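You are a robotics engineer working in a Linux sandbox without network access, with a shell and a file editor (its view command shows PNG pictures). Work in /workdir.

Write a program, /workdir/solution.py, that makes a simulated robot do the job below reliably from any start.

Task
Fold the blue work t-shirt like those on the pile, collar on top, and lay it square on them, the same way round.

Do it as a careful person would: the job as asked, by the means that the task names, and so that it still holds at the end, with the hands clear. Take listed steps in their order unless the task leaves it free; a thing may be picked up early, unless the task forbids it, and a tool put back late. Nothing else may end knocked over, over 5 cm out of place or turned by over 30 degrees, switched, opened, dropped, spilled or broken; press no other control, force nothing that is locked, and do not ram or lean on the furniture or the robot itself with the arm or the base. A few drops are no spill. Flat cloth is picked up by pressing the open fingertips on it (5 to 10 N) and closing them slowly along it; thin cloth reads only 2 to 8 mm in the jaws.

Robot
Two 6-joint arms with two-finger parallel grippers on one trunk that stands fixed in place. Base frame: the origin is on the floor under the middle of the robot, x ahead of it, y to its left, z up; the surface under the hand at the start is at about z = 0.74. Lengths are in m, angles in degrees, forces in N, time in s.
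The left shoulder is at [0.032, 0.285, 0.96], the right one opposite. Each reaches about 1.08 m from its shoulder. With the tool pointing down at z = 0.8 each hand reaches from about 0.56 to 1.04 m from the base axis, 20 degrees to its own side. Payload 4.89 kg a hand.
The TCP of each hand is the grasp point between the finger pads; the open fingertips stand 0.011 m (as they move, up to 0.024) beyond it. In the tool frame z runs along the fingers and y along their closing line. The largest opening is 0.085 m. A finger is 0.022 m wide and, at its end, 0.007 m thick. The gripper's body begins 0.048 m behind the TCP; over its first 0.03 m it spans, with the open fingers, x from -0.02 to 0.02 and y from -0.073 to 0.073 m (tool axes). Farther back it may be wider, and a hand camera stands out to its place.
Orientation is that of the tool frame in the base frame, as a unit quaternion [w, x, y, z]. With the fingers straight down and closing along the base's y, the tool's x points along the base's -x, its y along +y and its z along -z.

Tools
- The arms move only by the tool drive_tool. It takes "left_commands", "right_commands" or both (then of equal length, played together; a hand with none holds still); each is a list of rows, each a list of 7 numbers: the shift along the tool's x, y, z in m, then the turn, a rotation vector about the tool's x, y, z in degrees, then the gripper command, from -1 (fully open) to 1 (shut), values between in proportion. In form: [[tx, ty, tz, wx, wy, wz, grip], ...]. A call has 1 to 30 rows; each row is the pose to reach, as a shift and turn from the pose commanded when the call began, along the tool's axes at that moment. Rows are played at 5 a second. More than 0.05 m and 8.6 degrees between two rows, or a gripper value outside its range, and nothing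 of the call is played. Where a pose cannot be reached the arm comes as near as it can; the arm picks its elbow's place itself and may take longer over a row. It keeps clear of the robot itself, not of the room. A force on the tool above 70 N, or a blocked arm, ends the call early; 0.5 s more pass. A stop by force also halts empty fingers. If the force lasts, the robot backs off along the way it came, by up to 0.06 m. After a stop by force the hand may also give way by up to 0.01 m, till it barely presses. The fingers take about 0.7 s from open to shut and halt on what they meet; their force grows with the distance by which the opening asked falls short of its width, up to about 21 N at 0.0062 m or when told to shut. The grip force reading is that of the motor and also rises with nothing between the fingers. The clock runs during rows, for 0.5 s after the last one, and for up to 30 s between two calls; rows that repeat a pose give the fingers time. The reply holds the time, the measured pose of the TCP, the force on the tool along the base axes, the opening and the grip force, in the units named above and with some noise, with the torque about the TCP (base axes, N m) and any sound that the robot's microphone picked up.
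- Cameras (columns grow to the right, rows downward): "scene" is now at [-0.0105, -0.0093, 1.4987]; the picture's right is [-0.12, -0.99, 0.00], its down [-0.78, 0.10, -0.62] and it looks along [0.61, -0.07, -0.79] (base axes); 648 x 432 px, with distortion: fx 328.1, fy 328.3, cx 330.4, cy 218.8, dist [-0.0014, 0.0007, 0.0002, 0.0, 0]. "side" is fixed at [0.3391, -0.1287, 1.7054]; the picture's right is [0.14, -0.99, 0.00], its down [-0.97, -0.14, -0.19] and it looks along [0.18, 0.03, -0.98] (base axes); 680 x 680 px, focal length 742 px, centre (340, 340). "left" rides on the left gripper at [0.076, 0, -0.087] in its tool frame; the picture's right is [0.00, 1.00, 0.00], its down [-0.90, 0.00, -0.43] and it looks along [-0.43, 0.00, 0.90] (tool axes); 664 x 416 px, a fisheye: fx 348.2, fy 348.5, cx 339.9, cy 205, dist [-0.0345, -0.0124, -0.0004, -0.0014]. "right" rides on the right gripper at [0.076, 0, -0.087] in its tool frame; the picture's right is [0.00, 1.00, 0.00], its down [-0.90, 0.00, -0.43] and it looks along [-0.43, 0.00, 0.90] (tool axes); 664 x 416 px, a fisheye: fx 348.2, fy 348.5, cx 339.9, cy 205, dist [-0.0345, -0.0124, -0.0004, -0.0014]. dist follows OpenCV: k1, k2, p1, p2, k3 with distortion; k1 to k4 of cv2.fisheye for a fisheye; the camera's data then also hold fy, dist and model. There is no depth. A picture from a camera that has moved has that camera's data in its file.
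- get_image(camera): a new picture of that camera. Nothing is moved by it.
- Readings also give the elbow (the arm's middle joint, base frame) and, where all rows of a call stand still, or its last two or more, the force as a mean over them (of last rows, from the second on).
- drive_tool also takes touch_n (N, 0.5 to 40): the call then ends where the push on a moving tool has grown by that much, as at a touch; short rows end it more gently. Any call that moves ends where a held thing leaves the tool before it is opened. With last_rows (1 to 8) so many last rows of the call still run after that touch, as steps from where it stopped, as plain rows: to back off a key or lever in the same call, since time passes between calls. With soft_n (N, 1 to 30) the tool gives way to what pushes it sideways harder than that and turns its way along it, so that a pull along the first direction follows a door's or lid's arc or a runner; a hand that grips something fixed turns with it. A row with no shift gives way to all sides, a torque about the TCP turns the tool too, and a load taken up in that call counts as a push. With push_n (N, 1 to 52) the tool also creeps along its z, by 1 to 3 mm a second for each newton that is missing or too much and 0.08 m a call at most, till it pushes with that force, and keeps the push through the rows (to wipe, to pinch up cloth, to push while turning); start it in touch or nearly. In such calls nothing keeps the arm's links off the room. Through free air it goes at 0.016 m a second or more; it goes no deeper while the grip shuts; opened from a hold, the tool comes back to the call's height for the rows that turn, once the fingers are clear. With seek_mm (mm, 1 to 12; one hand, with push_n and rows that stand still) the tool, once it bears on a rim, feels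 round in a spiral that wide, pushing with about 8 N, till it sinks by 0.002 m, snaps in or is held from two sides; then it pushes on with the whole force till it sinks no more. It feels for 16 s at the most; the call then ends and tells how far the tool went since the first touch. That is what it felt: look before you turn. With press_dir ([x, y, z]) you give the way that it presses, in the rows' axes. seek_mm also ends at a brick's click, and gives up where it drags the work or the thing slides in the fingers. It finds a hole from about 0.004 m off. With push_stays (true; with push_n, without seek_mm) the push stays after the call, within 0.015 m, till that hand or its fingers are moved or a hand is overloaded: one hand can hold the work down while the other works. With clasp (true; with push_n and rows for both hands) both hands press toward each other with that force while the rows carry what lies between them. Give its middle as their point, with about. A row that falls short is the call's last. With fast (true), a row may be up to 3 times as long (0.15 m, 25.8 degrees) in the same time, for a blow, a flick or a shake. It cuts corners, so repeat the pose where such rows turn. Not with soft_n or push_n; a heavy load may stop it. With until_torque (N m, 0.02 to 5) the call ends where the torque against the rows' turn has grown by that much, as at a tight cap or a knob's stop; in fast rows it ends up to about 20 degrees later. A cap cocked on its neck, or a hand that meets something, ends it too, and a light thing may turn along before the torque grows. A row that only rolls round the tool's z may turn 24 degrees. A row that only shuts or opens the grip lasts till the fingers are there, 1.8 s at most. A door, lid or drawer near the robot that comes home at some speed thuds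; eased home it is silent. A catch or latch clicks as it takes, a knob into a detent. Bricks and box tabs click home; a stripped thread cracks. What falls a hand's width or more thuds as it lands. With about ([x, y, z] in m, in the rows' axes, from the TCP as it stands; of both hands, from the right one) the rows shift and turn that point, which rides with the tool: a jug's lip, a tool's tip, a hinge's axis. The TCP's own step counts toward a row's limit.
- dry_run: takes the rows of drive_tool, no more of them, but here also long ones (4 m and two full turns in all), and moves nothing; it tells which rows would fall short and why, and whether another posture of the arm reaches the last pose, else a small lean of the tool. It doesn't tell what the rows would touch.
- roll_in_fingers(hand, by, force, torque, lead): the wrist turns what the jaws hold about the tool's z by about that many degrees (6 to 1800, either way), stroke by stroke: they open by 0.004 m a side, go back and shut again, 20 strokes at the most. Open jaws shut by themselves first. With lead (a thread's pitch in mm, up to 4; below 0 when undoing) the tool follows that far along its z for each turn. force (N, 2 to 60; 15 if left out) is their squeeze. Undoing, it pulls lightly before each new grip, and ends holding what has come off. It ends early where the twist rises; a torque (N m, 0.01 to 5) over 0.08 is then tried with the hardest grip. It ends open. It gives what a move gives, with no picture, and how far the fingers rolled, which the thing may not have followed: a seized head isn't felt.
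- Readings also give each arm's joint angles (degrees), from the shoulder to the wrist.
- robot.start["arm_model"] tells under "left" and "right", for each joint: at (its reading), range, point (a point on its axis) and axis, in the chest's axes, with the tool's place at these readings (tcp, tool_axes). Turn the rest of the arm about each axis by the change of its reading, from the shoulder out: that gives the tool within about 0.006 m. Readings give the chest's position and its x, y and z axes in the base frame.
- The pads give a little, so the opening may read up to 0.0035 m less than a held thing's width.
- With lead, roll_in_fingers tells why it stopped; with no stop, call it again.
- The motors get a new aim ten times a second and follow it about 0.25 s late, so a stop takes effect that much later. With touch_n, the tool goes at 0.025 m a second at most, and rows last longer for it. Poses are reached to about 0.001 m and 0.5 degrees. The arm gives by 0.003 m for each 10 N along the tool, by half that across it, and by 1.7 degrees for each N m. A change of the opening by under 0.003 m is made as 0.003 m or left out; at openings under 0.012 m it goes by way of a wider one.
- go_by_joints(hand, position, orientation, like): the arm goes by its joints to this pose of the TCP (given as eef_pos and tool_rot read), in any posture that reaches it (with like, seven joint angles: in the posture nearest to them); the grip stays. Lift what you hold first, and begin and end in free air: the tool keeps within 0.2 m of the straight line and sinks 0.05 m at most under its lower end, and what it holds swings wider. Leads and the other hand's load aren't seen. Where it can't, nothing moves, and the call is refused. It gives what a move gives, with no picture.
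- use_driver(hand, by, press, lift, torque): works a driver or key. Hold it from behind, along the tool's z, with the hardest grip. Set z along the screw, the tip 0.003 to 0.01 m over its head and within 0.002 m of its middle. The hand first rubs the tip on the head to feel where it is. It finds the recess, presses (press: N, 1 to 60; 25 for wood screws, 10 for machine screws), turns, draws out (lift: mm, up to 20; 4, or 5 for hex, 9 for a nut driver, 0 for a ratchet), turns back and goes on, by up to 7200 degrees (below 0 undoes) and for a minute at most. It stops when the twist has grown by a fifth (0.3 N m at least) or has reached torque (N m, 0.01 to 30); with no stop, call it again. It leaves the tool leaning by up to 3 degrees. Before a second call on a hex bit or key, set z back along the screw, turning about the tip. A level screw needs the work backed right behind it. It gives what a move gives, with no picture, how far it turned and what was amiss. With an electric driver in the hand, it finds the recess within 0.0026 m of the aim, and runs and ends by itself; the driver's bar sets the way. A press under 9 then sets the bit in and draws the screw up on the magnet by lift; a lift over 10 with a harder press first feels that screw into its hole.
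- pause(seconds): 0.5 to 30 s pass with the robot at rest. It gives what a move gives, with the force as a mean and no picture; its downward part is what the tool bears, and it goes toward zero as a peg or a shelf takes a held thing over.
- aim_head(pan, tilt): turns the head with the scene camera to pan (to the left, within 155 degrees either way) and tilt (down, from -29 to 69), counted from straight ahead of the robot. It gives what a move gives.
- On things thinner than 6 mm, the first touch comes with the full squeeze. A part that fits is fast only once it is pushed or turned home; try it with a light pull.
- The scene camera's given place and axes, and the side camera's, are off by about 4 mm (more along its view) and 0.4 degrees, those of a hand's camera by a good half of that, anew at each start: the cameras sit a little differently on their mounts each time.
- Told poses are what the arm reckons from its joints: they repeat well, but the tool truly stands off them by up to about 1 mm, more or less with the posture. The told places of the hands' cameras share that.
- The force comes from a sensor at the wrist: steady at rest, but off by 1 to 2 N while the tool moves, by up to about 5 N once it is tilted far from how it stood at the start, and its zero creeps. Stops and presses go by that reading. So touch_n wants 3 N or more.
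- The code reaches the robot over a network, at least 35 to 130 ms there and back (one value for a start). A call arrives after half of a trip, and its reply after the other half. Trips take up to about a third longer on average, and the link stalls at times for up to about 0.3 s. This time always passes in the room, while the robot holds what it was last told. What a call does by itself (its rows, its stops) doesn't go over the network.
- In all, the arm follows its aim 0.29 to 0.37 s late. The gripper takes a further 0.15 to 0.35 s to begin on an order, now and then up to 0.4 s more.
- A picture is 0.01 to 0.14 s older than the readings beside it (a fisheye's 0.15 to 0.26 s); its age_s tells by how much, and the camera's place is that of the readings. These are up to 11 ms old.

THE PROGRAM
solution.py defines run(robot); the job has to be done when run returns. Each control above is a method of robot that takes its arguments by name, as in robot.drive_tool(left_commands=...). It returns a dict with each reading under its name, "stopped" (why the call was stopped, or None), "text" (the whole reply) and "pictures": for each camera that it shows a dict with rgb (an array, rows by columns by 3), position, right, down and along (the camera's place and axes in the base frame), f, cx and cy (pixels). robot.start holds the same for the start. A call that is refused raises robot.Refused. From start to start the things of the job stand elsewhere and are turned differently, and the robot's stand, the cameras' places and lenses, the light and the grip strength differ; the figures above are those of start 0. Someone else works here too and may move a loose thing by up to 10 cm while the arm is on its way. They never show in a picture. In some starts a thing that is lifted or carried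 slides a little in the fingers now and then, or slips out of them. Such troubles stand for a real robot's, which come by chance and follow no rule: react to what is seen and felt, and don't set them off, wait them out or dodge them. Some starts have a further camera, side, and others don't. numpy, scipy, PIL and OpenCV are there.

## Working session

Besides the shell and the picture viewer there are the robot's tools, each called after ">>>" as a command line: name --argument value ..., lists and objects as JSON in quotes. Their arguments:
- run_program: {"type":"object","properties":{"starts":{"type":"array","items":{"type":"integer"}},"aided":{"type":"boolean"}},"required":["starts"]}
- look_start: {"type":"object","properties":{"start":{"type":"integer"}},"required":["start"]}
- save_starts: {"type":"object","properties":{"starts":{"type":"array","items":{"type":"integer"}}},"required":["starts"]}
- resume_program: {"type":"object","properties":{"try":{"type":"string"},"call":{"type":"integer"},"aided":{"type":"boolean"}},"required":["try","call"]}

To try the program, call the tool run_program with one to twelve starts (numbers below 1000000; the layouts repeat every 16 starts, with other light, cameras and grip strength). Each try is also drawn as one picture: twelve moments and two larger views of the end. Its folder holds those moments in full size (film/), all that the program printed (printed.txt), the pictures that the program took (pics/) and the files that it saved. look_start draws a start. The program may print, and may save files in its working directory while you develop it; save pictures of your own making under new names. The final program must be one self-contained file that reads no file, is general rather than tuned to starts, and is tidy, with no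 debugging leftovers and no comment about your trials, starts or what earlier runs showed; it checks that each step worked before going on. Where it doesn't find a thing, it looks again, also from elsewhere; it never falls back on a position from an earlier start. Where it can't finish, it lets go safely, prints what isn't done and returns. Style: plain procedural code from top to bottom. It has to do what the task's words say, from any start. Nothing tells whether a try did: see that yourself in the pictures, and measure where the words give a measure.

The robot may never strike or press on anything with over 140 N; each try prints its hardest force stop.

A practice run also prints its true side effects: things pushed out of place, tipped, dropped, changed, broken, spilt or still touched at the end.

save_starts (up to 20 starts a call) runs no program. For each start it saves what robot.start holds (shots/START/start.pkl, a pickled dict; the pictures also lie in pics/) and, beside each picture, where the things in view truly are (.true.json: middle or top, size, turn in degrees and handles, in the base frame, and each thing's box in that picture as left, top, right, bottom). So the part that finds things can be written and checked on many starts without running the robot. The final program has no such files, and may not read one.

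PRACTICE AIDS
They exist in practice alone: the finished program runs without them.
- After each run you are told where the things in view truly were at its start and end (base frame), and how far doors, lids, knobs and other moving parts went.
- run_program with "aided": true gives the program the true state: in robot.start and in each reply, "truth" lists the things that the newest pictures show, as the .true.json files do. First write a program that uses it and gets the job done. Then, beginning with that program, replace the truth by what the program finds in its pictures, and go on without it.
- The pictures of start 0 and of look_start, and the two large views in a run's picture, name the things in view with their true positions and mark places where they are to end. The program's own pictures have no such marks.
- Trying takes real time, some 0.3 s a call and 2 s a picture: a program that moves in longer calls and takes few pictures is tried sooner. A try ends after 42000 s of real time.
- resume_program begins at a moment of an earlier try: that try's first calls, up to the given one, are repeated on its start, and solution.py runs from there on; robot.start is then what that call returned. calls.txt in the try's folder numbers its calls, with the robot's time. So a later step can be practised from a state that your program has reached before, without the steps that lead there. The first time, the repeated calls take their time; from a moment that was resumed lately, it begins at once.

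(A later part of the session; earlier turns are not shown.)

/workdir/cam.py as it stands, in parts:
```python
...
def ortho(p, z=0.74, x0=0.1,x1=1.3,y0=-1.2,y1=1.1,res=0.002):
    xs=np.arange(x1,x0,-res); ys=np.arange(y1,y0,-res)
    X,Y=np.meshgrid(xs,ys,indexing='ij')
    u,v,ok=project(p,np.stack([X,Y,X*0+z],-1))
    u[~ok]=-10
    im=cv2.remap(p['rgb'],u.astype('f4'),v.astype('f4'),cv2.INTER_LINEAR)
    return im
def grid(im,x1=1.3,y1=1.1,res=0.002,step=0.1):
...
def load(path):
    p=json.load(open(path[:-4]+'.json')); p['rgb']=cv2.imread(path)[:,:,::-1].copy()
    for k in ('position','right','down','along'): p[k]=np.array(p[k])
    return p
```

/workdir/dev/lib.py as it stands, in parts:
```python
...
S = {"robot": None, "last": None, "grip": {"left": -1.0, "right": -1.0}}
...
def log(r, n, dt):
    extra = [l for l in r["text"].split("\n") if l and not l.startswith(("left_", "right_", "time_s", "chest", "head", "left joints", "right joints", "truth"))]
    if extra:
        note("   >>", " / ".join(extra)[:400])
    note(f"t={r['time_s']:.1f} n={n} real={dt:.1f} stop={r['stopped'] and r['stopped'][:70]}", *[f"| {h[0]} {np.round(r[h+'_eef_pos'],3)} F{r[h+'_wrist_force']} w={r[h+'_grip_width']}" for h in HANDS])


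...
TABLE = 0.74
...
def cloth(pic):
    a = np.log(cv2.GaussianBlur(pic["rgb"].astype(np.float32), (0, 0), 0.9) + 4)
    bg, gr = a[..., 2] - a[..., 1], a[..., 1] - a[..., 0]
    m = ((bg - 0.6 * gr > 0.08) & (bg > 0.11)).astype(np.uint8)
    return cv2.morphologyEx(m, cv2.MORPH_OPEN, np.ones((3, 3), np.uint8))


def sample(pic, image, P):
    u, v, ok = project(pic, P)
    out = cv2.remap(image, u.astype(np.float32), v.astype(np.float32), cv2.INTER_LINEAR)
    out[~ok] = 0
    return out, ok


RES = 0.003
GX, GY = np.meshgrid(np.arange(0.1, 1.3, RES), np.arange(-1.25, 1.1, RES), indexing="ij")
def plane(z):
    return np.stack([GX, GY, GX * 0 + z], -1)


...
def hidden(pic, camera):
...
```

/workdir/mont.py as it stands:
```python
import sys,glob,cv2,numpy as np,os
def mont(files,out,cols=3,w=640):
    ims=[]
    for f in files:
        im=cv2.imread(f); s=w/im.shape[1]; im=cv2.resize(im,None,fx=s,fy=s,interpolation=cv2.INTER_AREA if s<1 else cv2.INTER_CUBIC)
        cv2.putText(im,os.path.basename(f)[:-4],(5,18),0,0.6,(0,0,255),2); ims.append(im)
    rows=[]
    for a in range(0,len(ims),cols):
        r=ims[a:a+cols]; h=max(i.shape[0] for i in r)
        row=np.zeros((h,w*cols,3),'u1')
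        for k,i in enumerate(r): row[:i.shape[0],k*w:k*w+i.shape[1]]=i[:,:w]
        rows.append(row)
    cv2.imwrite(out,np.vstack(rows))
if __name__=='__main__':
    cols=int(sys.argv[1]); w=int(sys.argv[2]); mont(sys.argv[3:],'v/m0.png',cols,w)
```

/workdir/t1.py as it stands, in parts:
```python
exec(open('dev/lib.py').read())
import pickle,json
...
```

View /workdir/start0/pics/000_side.png

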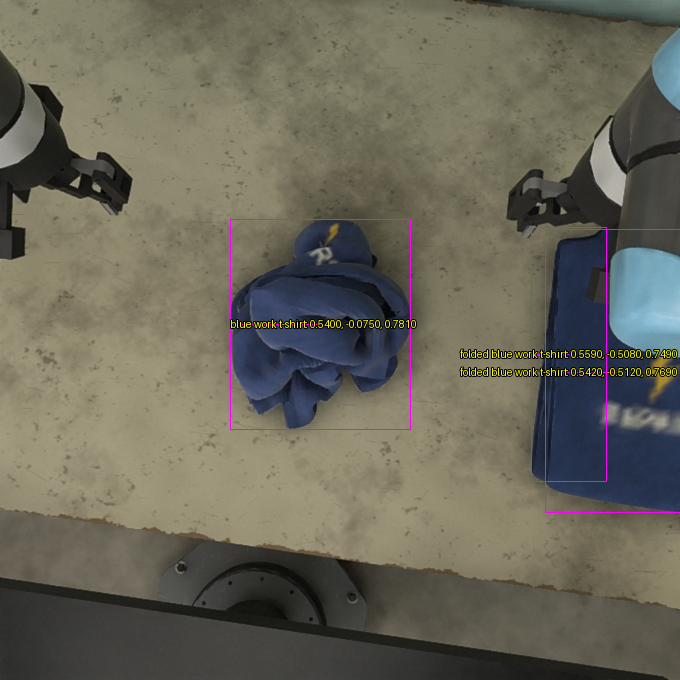

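View /workdir/start0/pics/000_scene.png

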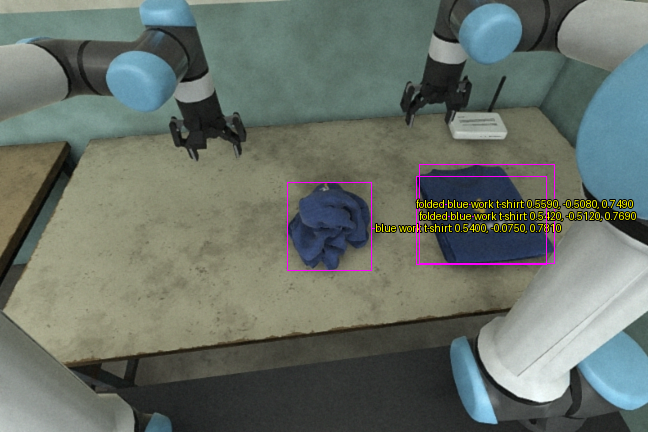

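```bash
cd /workdir && ls runs runs/007_start0 runs/007_start0/pics && cat runs/007_start2/log.txt | cut -c1-260
```

```text
runs:
002_start0
003_start0
004_start0
004_start13
004_start5
004_start9
005_start0
005_start11
005_start13
005_start5
005_start8
006_start12
007_start0
007_start11
007_start13
007_start15
007_start2
007_start5
007_start8
007_start9

runs/007_start0:
calls.txt
film
film.png
log.txt
pics
printed.txt
solution.py

runs/007_start0/pics:
000_left.json
000_left.png
000_right.json
000_right.png
000_scene.json
000_scene.png
000_side.json
000_side.png
009_scene.json
009_scene.png
013_side.json
013_side.png
014_scene.json
014_scene.png
019_left.json
019_left.png
026_scene.json
026_scene.png
029_side.json
029_side.png
031_scene.json
031_scene.png
036_right.json
036_right.png
040_side.json
040_side.png
041_scene.json
041_scene.png
044_side.json
044_side.png
045_scene.json
045_scene.png
049_side.json
049_side.png
050_scene.json
050_scene.png
h1
t=3.1 n=8 real=1.6 stop=None | l [0.45 0.5  1.1 ] F[-0.4, -1.3, -0.4] w=0.0852 | r [0.414 0.09  0.95 ] F[0.2, 0.0, -0.5] w=0.0683
t=5.0 n=2 real=1.0 stop=None | l [0.45 0.5  1.1 ] F[0.0, -1.1, -0.6] w=0.0852 | r [0.423 0.094 0.861] F[0.3, 0.0, 0.1] w=0.0452
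t=6.9 n=6 real=18.3 stop=None | l [0.45 0.5  1.1 ] F[-0.4, -1.0, -0.2] w=0.0852 | r [0.425 0.095 0.764] F[0.4, 0.6, 6.7] w=0.0456
t=8.6 n=2 real=35.1 stop=None | l [0.45 0.5  1.1 ] F[-0.4, -1.2, -0.3] w=0.0852 | r [0.426 0.094 0.766] F[0.0, -2.0, 12.2] w=0.0056
t=14.1 n=24 real=101.9 stop=None | l [0.45 0.5  1.05] F[-0.4, -1.3, -0.7] w=0.0852 | r [0.556 0.102 1.644] F[-3.5, -2.1, -4.3] w=0.0036
shot scene {'own_corners': [[0.559, 0.119, 1.632], [0.507, 0.046, 1.263], [0.593, 0.177, 0.993], [0.557, 0.088, 1.579]], 'neck': [0.568, 0.079, 1.279], 'lies_open': 0.07, 'top_z': 1.664}
hang 0.624
t=19.8 n=19 real=65.9 stop=None | l [0.45 0.5  1.05] F[0.1, -1.3, -0.2] w=0.0852 | r [ 0.554 -0.228  1.113] F[0.0, 0.4, -1.2] w=0.0036
shot side {'own_corners': [[0.542, -0.227, 1.094], [0.504, -0.155, 0.743], [0.547, 0.205, 0.742], [0.56, -0.254, 1.01]], 'neck': [0.592, -0.075, 0.745], 'lies_open': 0.22, 'top_z': 1.112}
shot scene {'own_corners': [[0.542, -0.227, 1.094], [0.504, -0.155, 0.743], [0.547, 0.205, 0.742], [0.56, -0.254, 1.01]], 'neck': [0.592, -0.075, 0.745], 'lies_open': 0.22, 'top_z': 1.112}
tip [0.54877273 0.20081169]
t=24.4 n=12 real=48.3 stop=None | l [0.547 0.188 0.822] F[-0.3, -0.5, -0.3] w=0.0452 | r [ 0.554 -0.228  1.113] F[0.1, -0.1, -1.2] w=0.0036
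t=26.1 n=5 real=25.8 stop=None | l [0.55  0.188 0.764] F[-0.5, 0.0, 9.7] w=0.0461 | r [ 0.554 -0.227  1.113] F[0.1, 0.4, -1.2] w=0.0036
t=31.9 n=2 real=98.2 stop=None | l [0.55  0.189 0.767] F[0.9, 1.0, 14.5] w=0.0044 | r [ 0.554 -0.227  1.113] F[0.2, 0.2, -1.1] w=0.0036
shot left {'own_corners': [[0.542, -0.227, 1.094], [0.504, -0.155, 0.743], [0.55, 0.206, 0.752], [0.56, -0.254, 1.01]], 'neck': [0.592, -0.075, 0.745], 'lies_open': 0.21, 'top_z': 1.112}
t=37.3 n=23 real=87.9 stop=None | l [0.554 0.428 1.345] F[0.0, -2.5, -0.6] w=0.0041 | r [ 0.553 -0.23   1.35 ] F[0.5, 1.9, -1.1] w=0.0036
shot side {'own_corners': [[0.541, -0.229, 1.331], [0.578, 0.023, 0.998], [0.535, 0.428, 1.33], [0.566, -0.231, 1.234]], 'neck': [0.564, 0.125, 1.136], 'lies_open': 0.16, 'top_z': 1.349}
shot scene {'own_corners': [[0.541, -0.229, 1.331], [0.578, 0.023, 0.998], [0.535, 0.428, 1.33], [0.566, -0.231, 1.234]], 'neck': [0.564, 0.125, 1.136], 'lies_open': 0.16, 'top_z': 1.349}
t=40.2 n=1 real=26.5 stop=None | l [0.553 0.458 1.35 ] F[-0.2, -9.6, -1.0] w=0.0036 | r [ 0.553 -0.258  1.35 ] F[0.6, 8.6, -1.1] w=0.0036
t=41.0 n=1 real=15.3 stop=None | l [0.551 0.485 1.35 ] F[0.1, -25.2, -0.9] w=0.0044 | r [ 0.553 -0.285  1.35 ] F[0.5, 24.9, -1.0] w=0.0044
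shot side {'own_corners': [[0.54, -0.284, 1.332], [0.58, 0.035, 1.054], [0.532, 0.486, 1.335], [0.537, -0.242, 1.246]], 'neck': [0.533, 0.129, 1.217], 'lies_open': 0.17, 'top_z': 1.348}
shot scene {'own_corners': [[0.54, -0.283, 1.332], [0.577, 0.036, 1.055], [0.532, 0.486, 1.335], [0.537, -0.242, 1.246]], 'neck': [0.538, 0.13, 1.217], 'lies_open': 0.17, 'top_z': 1.348}
t=45.4 n=18 real=73.2 stop=None | l [0.833 0.502 0.8  ] F[-0.8, -35.0, 0.2] w=0.0056 | r [ 0.832 -0.303  0.801] F[-0.1, 33.9, 0.0] w=0.0041
shot side {'own_corners': [[0.819, -0.301, 0.782], [0.666, 0.023, 0.742], [0.815, 0.503, 0.784], [0.843, -0.21, 0.789]], 'neck': [0.763, 0.134, 0.754], 'lies_open': 0.28, 'top_z': 0.799}
shot scene {'own_corners': [[0.819, -0.301, 0.782], [0.666, 0.023, 0.742], [0.815, 0.503, 0.784], [0.843, -0.21, 0.789]], 'neck': [0.763, 0.134, 0.754], 'lies_open': 0.28, 'top_z': 0.799}
```

```bash
cd /workdir && python3 mont.py 4 480 $(for s in 0 5 9 8 13 11 15 2; do ls runs/007_start$s/pics/*_side.png runs/007_start$s/pics/*_scene.png 2>/dev/null| sort | grep -E "scene" | tail -1; done) && cp v/m0.png v/m1.png && python3 mont.py 4 480 $(for s in 0 5 9 8 13 11 15 2; do ls runs/007_start$s/pics/*_scene.png | sort | tail -3 | head -1; done)
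```

```text
(no output)
```

View /workdir/v/m1.png

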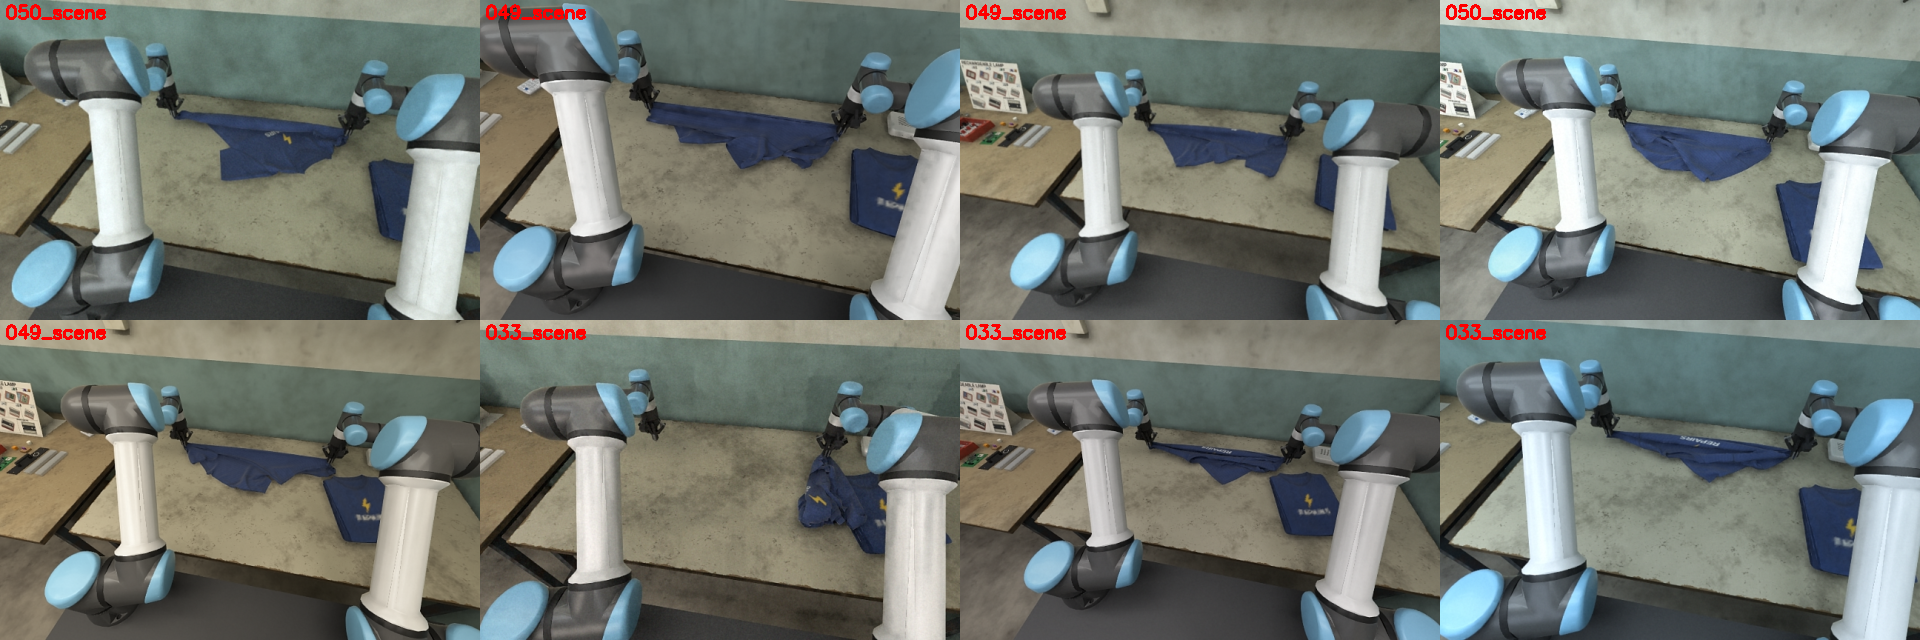

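View /workdir/v/m0.png

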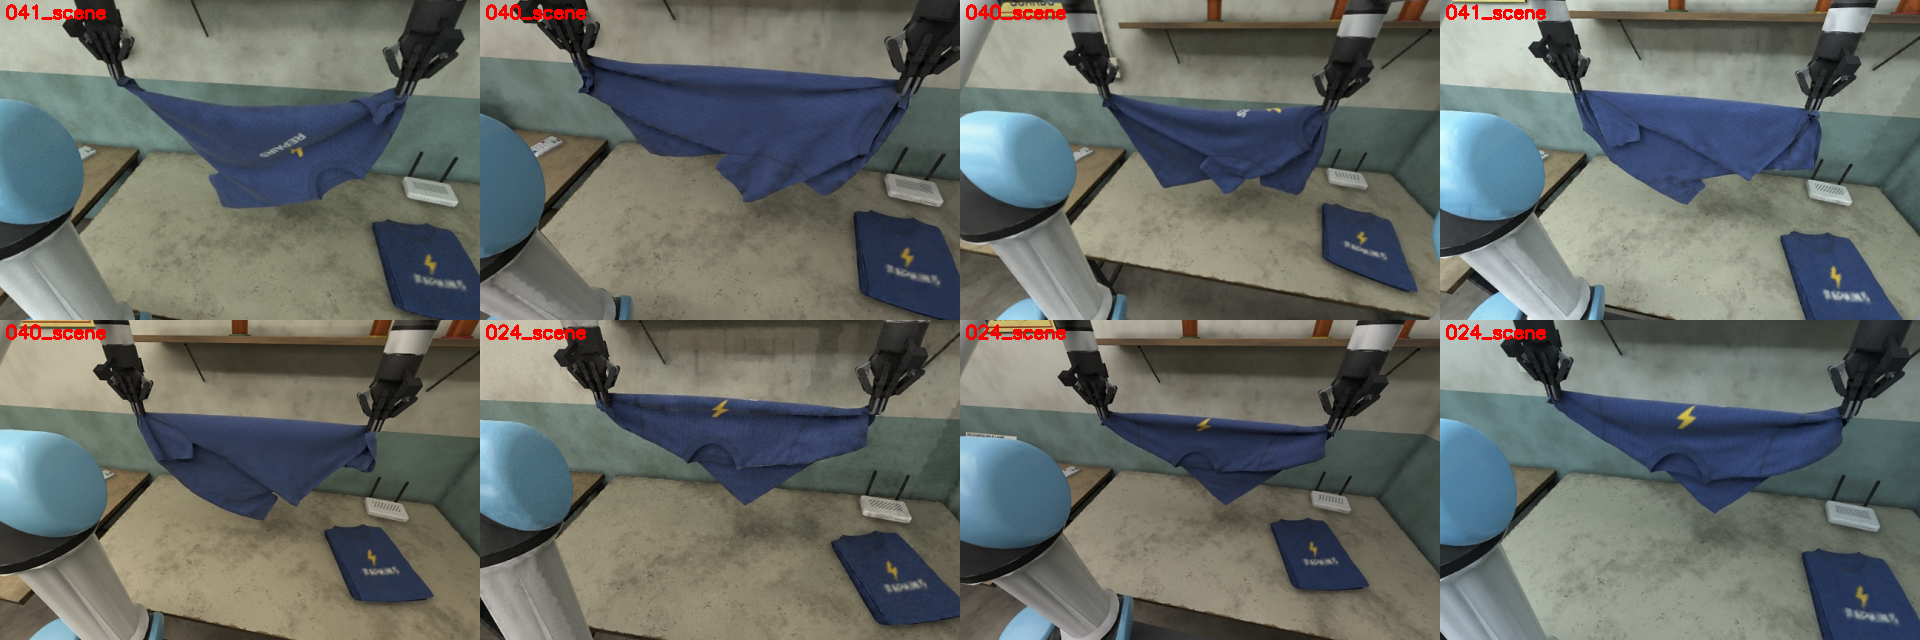

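```bash
cd /workdir && cat > t2.py <<'E'
import pickle,cv2,numpy as np,cam,json,glob
ims=[]
for k in range(16):
    s=pickle.load(open(f'shots/{k}/start.pkl','rb'))
    p=s['pictures']['scene']
    im=cam.ortho(p,res=0.005,x0=0.1,x1=1.5,y0=-1.3,y1=1.2)
    im=cam.grid(im,x1=1.5,y1=1.2,res=0.005,step=0.2)
    cv2.putText(im,str(k),(30,40),0,1,(255,255,255),2)
    ims.append(im[:,:,::-1])
    T=json.load(open(glob.glob(f'shots/{k}/pics/*scene.true.json')[0]))
    T=T if isinstance(T,list) else T.get('things')
    print(k,[(t['name'][:8],np.round(t['centre'],3).tolist(),t.get('yaw')) for t in T])
cv2.imwrite('v/m0.png',np.vstack([np.hstack(ims[a:a+4]) for a in range(0,16,4)]))
E
python3 t2.py
```

```text
0 [('blue wor', [0.54, -0.075, 0.781], None), ('folded b', [0.542, -0.512, 0.769], -89.0), ('folded b', [0.559, -0.508, 0.749], -92.0)]
1 [('blue wor', [0.53, 0.131, 0.781], None), ('folded b', [0.465, -0.241, 0.769], -71.0), ('folded b', [0.476, -0.235, 0.749], -74.0)]
2 [('blue wor', [0.553, 0.116, 0.781], None), ('folded b', [0.532, -0.461, 0.769], -87.0), ('folded b', [0.548, -0.454, 0.749], -90.0)]
3 [('blue wor', [0.806, 0.199, 0.781], None)]
4 [('blue wor', [0.699, 0.151, 0.781], None)]
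5 [('blue wor', [0.486, 0.077, 0.781], None), ('folded b', [0.538, -0.479, 0.769], -95.0), ('folded b', [0.554, -0.482, 0.749], -98.0)]
6 [('blue wor', [0.563, 0.177, 0.781], None), ('folded b', [0.538, -0.295, 0.769], -103.0), ('folded b', [0.553, -0.291, 0.749], -105.0)]
7 [('blue wor', [0.563, -0.425, 0.781], None), ('folded b', [0.562, -0.878, 0.769], -107.0), ('folded b', [0.576, -0.87, 0.749], -110.0)]
8 [('blue wor', [0.531, 0.072, 0.781], None)]
9 [('blue wor', [0.567, -0.054, 0.781], None), ('folded b', [0.607, -0.564, 0.769], -104.0), ('folded b', [0.622, -0.558, 0.749], -107.0)]
10 [('blue wor', [0.629, 0.141, 0.781], None), ('folded b', [0.64, -0.262, 0.769], -100.0), ('folded b', [0.655, -0.261, 0.749], -103.0)]
11 [('blue wor', [0.591, 0.018, 0.781], None), ('folded b', [0.626, -0.464, 0.769], -73.0), ('folded b', [0.638, -0.456, 0.749], -75.0)]
12 [('blue wor', [0.705, 0.064, 0.781], None)]
13 [('blue wor', [0.548, -0.001, 0.781], None), ('folded b', [0.592, -0.432, 0.769], -77.0)]
14 [('blue wor', [0.704, -0.127, 0.781], None), ('folded b', [0.727, -0.581, 0.769], -73.0), ('folded b', [0.739, -0.572, 0.749], -76.0)]
15 [('blue wor', [0.524, 0.122, 0.781], None), ('folded b', [0.574, -0.375, 0.769], -77.0), ('folded b', [0.587, -0.362, 0.749], -80.0)]
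```

View /workdir/v/m0.png

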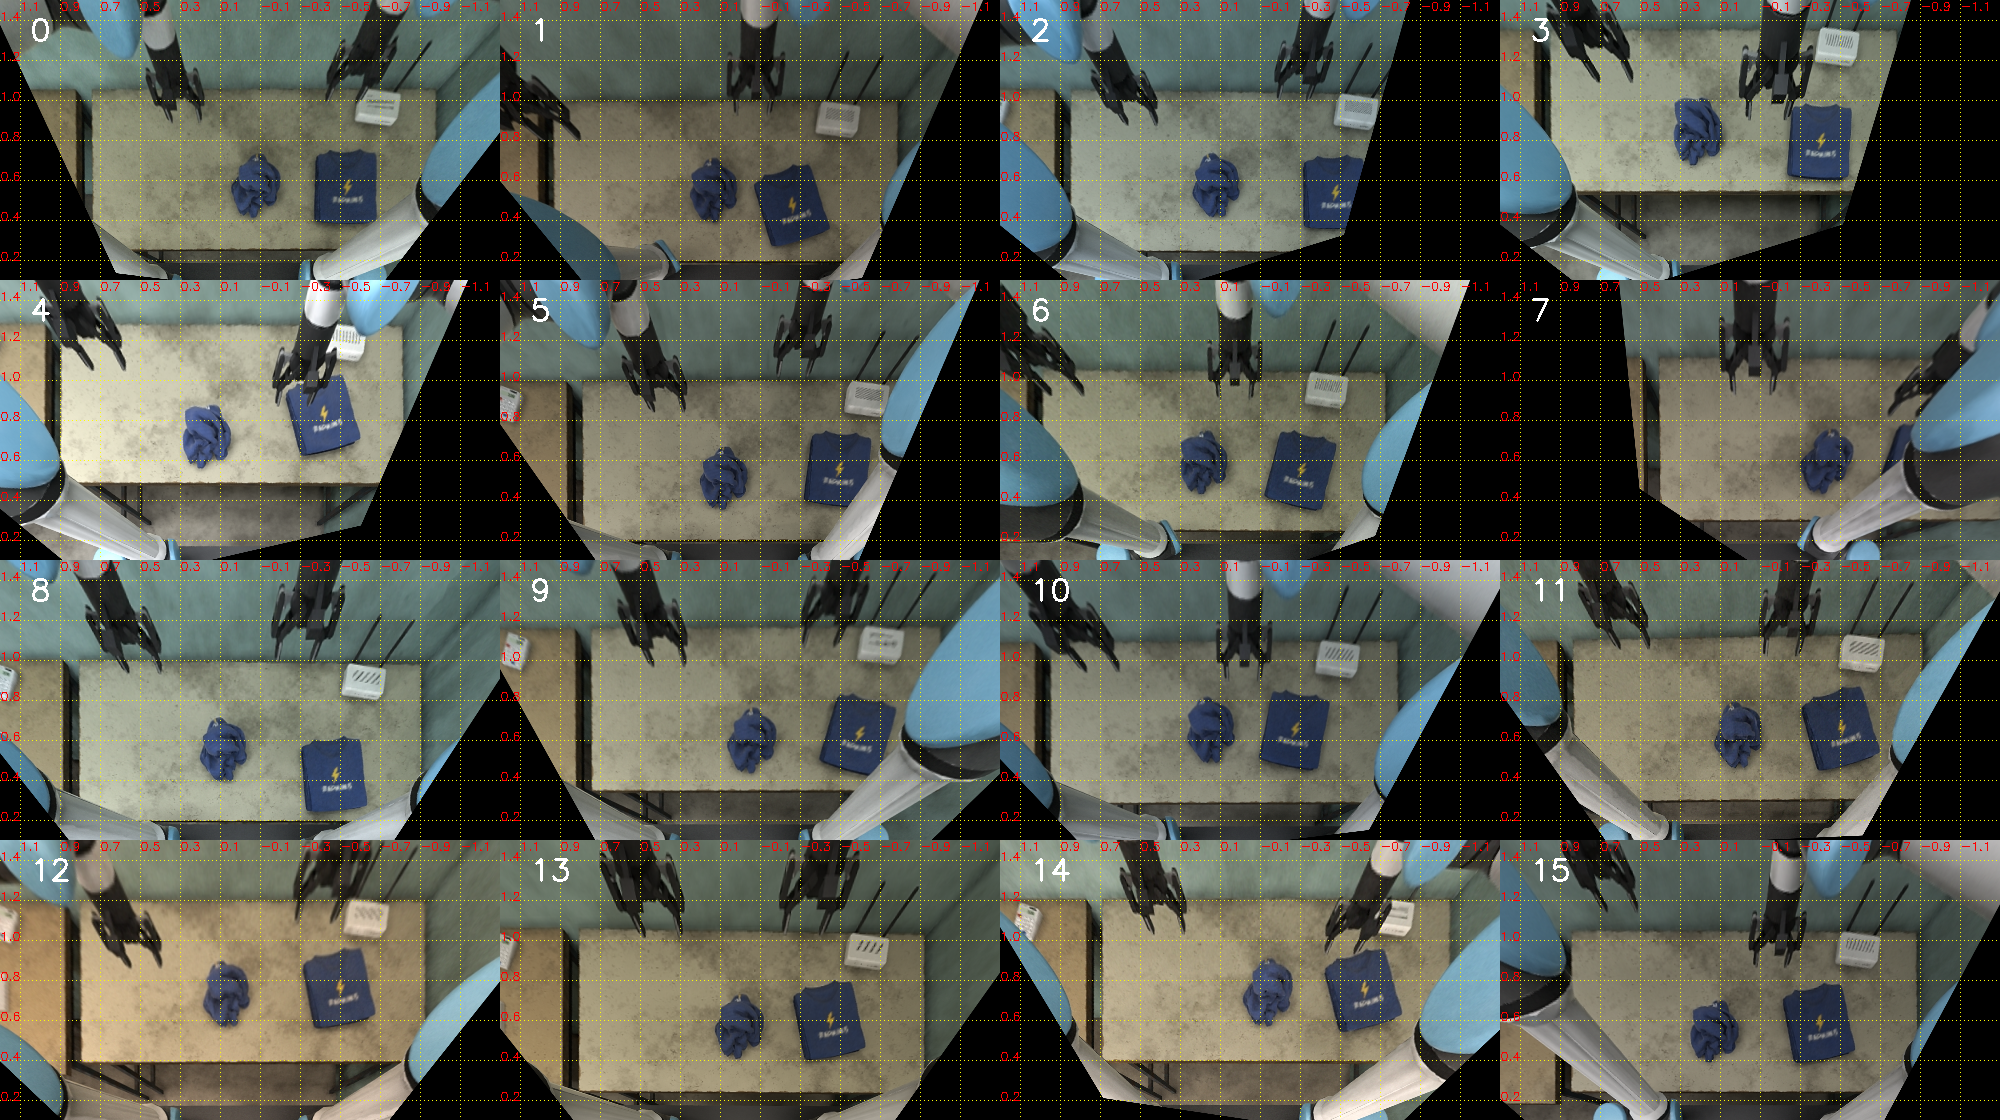

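```bash
cd /workdir && cat > t3.py <<'E'
import pickle,warnings
exec(open('dev/lib.py').read())
warnings.simplefilter('ignore')
def topview(pic, camera, z=TABLE):
    P = plane(z)
    rgb, ok = sample(pic, pic["rgb"], P)
    hid, _ = sample(pic, cv2.dilate(hidden(pic, camera).astype(np.uint8), np.ones((5,5),np.uint8)), P)
    m, _ = sample(pic, cloth(pic) * 255, P)
    known = ok & (hid == 0)
    return rgb, (m > 127) & known, known
def edge(col, axis, lines, band):
    """first of the grid lines across which the colour jumps all along the band"""
    c = col if axis == 0 else col.transpose(1, 0, 2)
    c = c[:, band]
    out=[]
    for k in lines:
        if k < 4 or k > len(c) - 5: break
        jump = np.linalg.norm(c[k + 3] - c[k - 3], axis=1)
        jump = jump[~np.isnan(jump)]
        out.append(np.median(jump) if len(jump) > 30 else 0)
    return np.array(out)
for k in range(16):
    s=pickle.load(open(f'shots/{k}/start.pkl','rb')); S['last']=s
    rgb,m,known=topview(s['pictures']['scene'],'scene')
    col=np.log(cv2.GaussianBlur(rgb.astype('f4'),(0,0),1)+4)
    col=np.stack([col[...,1],4*(col[...,0]-col[...,1]),2*(col[...,2]-col[...,1])],-1)
    bad=cv2.dilate((m|~known).astype('u1'),np.ones((15,15),'u1'))>0
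    col[bad]=np.nan
    n,lab,st,cen=cv2.connectedComponentsWithStats(m.astype('u1'))
    ks=[j for j in range(1,n) if st[j,4]*RES**2>0.02]
    j=max(ks,key=lambda j:cen[j][0])
    i0,j0=int(cen[j][1]),int(cen[j][0])
    band=slice(j0-60,j0+150)
    f=edge(col,0,range(i0,0,-1),band); b=edge(col,0,range(i0,999),band)
    def first(v,t=0.2):
        a=np.argmax(v>t)
        if v[a]<=t: return None,0,0
        e=a+np.argmax(v[a:a+7]); return e,v[e],v[:max(a-8,1)].max()
    ef,eb=first(f),first(b)
    l=edge(col,1,range(j0,999),slice(i0-ef[0]+10,i0+(eb[0] or 100)-10)); el=first(l)
    print(k,[np.round([GX[lab==j].mean(),GY[lab==j].mean(),st[j,4]*RES**2],3).tolist() for j in ks],'front %.3f (%.2f %.2f)'%(GX[i0-ef[0],0],*ef[1:]),'back %.3f (%.2f %.2f)'%(GX[i0+(eb[0] or 0),0],*eb[1:]),'left %.3f (%.2f %.2f)'%(GY[0,j0+(el[0] or 0)],*el[1:]))
E
python3 t3.py
```

```text
0 [[0.567, -0.522, 0.094], [0.57, -0.077, 0.049]] front 0.259 (1.19 0.07) back 1.060 (0.58 0.07) left 0.742 (1.00 0.06)
1 [[0.474, -0.253, 0.099], [0.55, 0.136, 0.05]] front 0.202 (1.19 0.06) back 1.000 (0.59 0.07) left 0.934 (1.07 0.06)
2 [[0.548, -0.445, 0.084], [0.575, 0.123, 0.051]] front 0.250 (1.22 0.06) back 1.048 (0.63 0.07) left 0.850 (1.30 0.04)
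3 [[0.787, -0.398, 0.099], [0.854, 0.22, 0.06]] front 0.547 (1.33 0.05) back 0.853 (0.00 0.00) left 0.952 (1.65 0.04)
4 [[0.725, 0.174, 0.056], [0.798, -0.416, 0.084]] front 0.490 (1.33 0.04) back 1.279 (0.49 0.06) left 0.898 (1.39 0.04)
5 [[0.509, 0.086, 0.05], [0.572, -0.47, 0.085]] front 0.205 (1.27 0.06) back 1.000 (0.68 0.06) left 0.790 (1.19 0.04)
6 [[0.548, -0.302, 0.093], [0.59, 0.189, 0.05]] front 0.253 (1.19 0.07) back 1.048 (0.49 0.09) left 0.187 (0.00 0.00)
7 [[0.594, -0.431, 0.053]] front 0.304 (1.11 0.06) back 1.111 (0.46 0.07) left 0.406 (1.10 0.05)
8 [[0.425, -0.465, 0.098], [0.552, 0.086, 0.05]] front 0.202 (1.34 0.05) back 0.997 (0.61 0.07) left 0.805 (1.18 0.04)
9 [[0.598, -0.057, 0.051], [0.646, -0.567, 0.082]] front 0.352 (1.31 0.06) back 1.168 (0.49 0.07) left 0.745 (1.32 0.06)
10 [[0.649, -0.271, 0.099], [0.653, 0.151, 0.054]] front 0.292 (1.12 0.06) back 1.096 (0.51 0.09) left 0.949 (1.24 0.04)
11 [[0.658, -0.494, 0.105], [0.627, 0.01, 0.052]] front 0.304 (1.29 0.07) back 1.117 (0.62 0.08) left 0.838 (1.10 0.07)
12 [[0.755, -0.49, 0.093], [0.73, 0.071, 0.049]] front 0.394 (1.30 0.06) back 1.201 (0.40 0.08) left 0.799 (1.21 0.06)
13 [[0.597, -0.44, 0.097], [0.567, 0.006, 0.049]] front 0.247 (1.30 0.06) back 1.048 (0.53 0.07) left 0.808 (1.50 0.05)
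14 [[0.745, -0.609, 0.103], [0.739, -0.139, 0.054]] front 0.400 (1.19 0.07) back 1.210 (0.45 0.08) left 0.694 (0.80 0.06)
15 [[0.583, -0.389, 0.102], [0.547, 0.134, 0.052]] front 0.247 (1.37 0.06) back 1.048 (0.55 0.08) left 0.133 (0.00 0.00)
```

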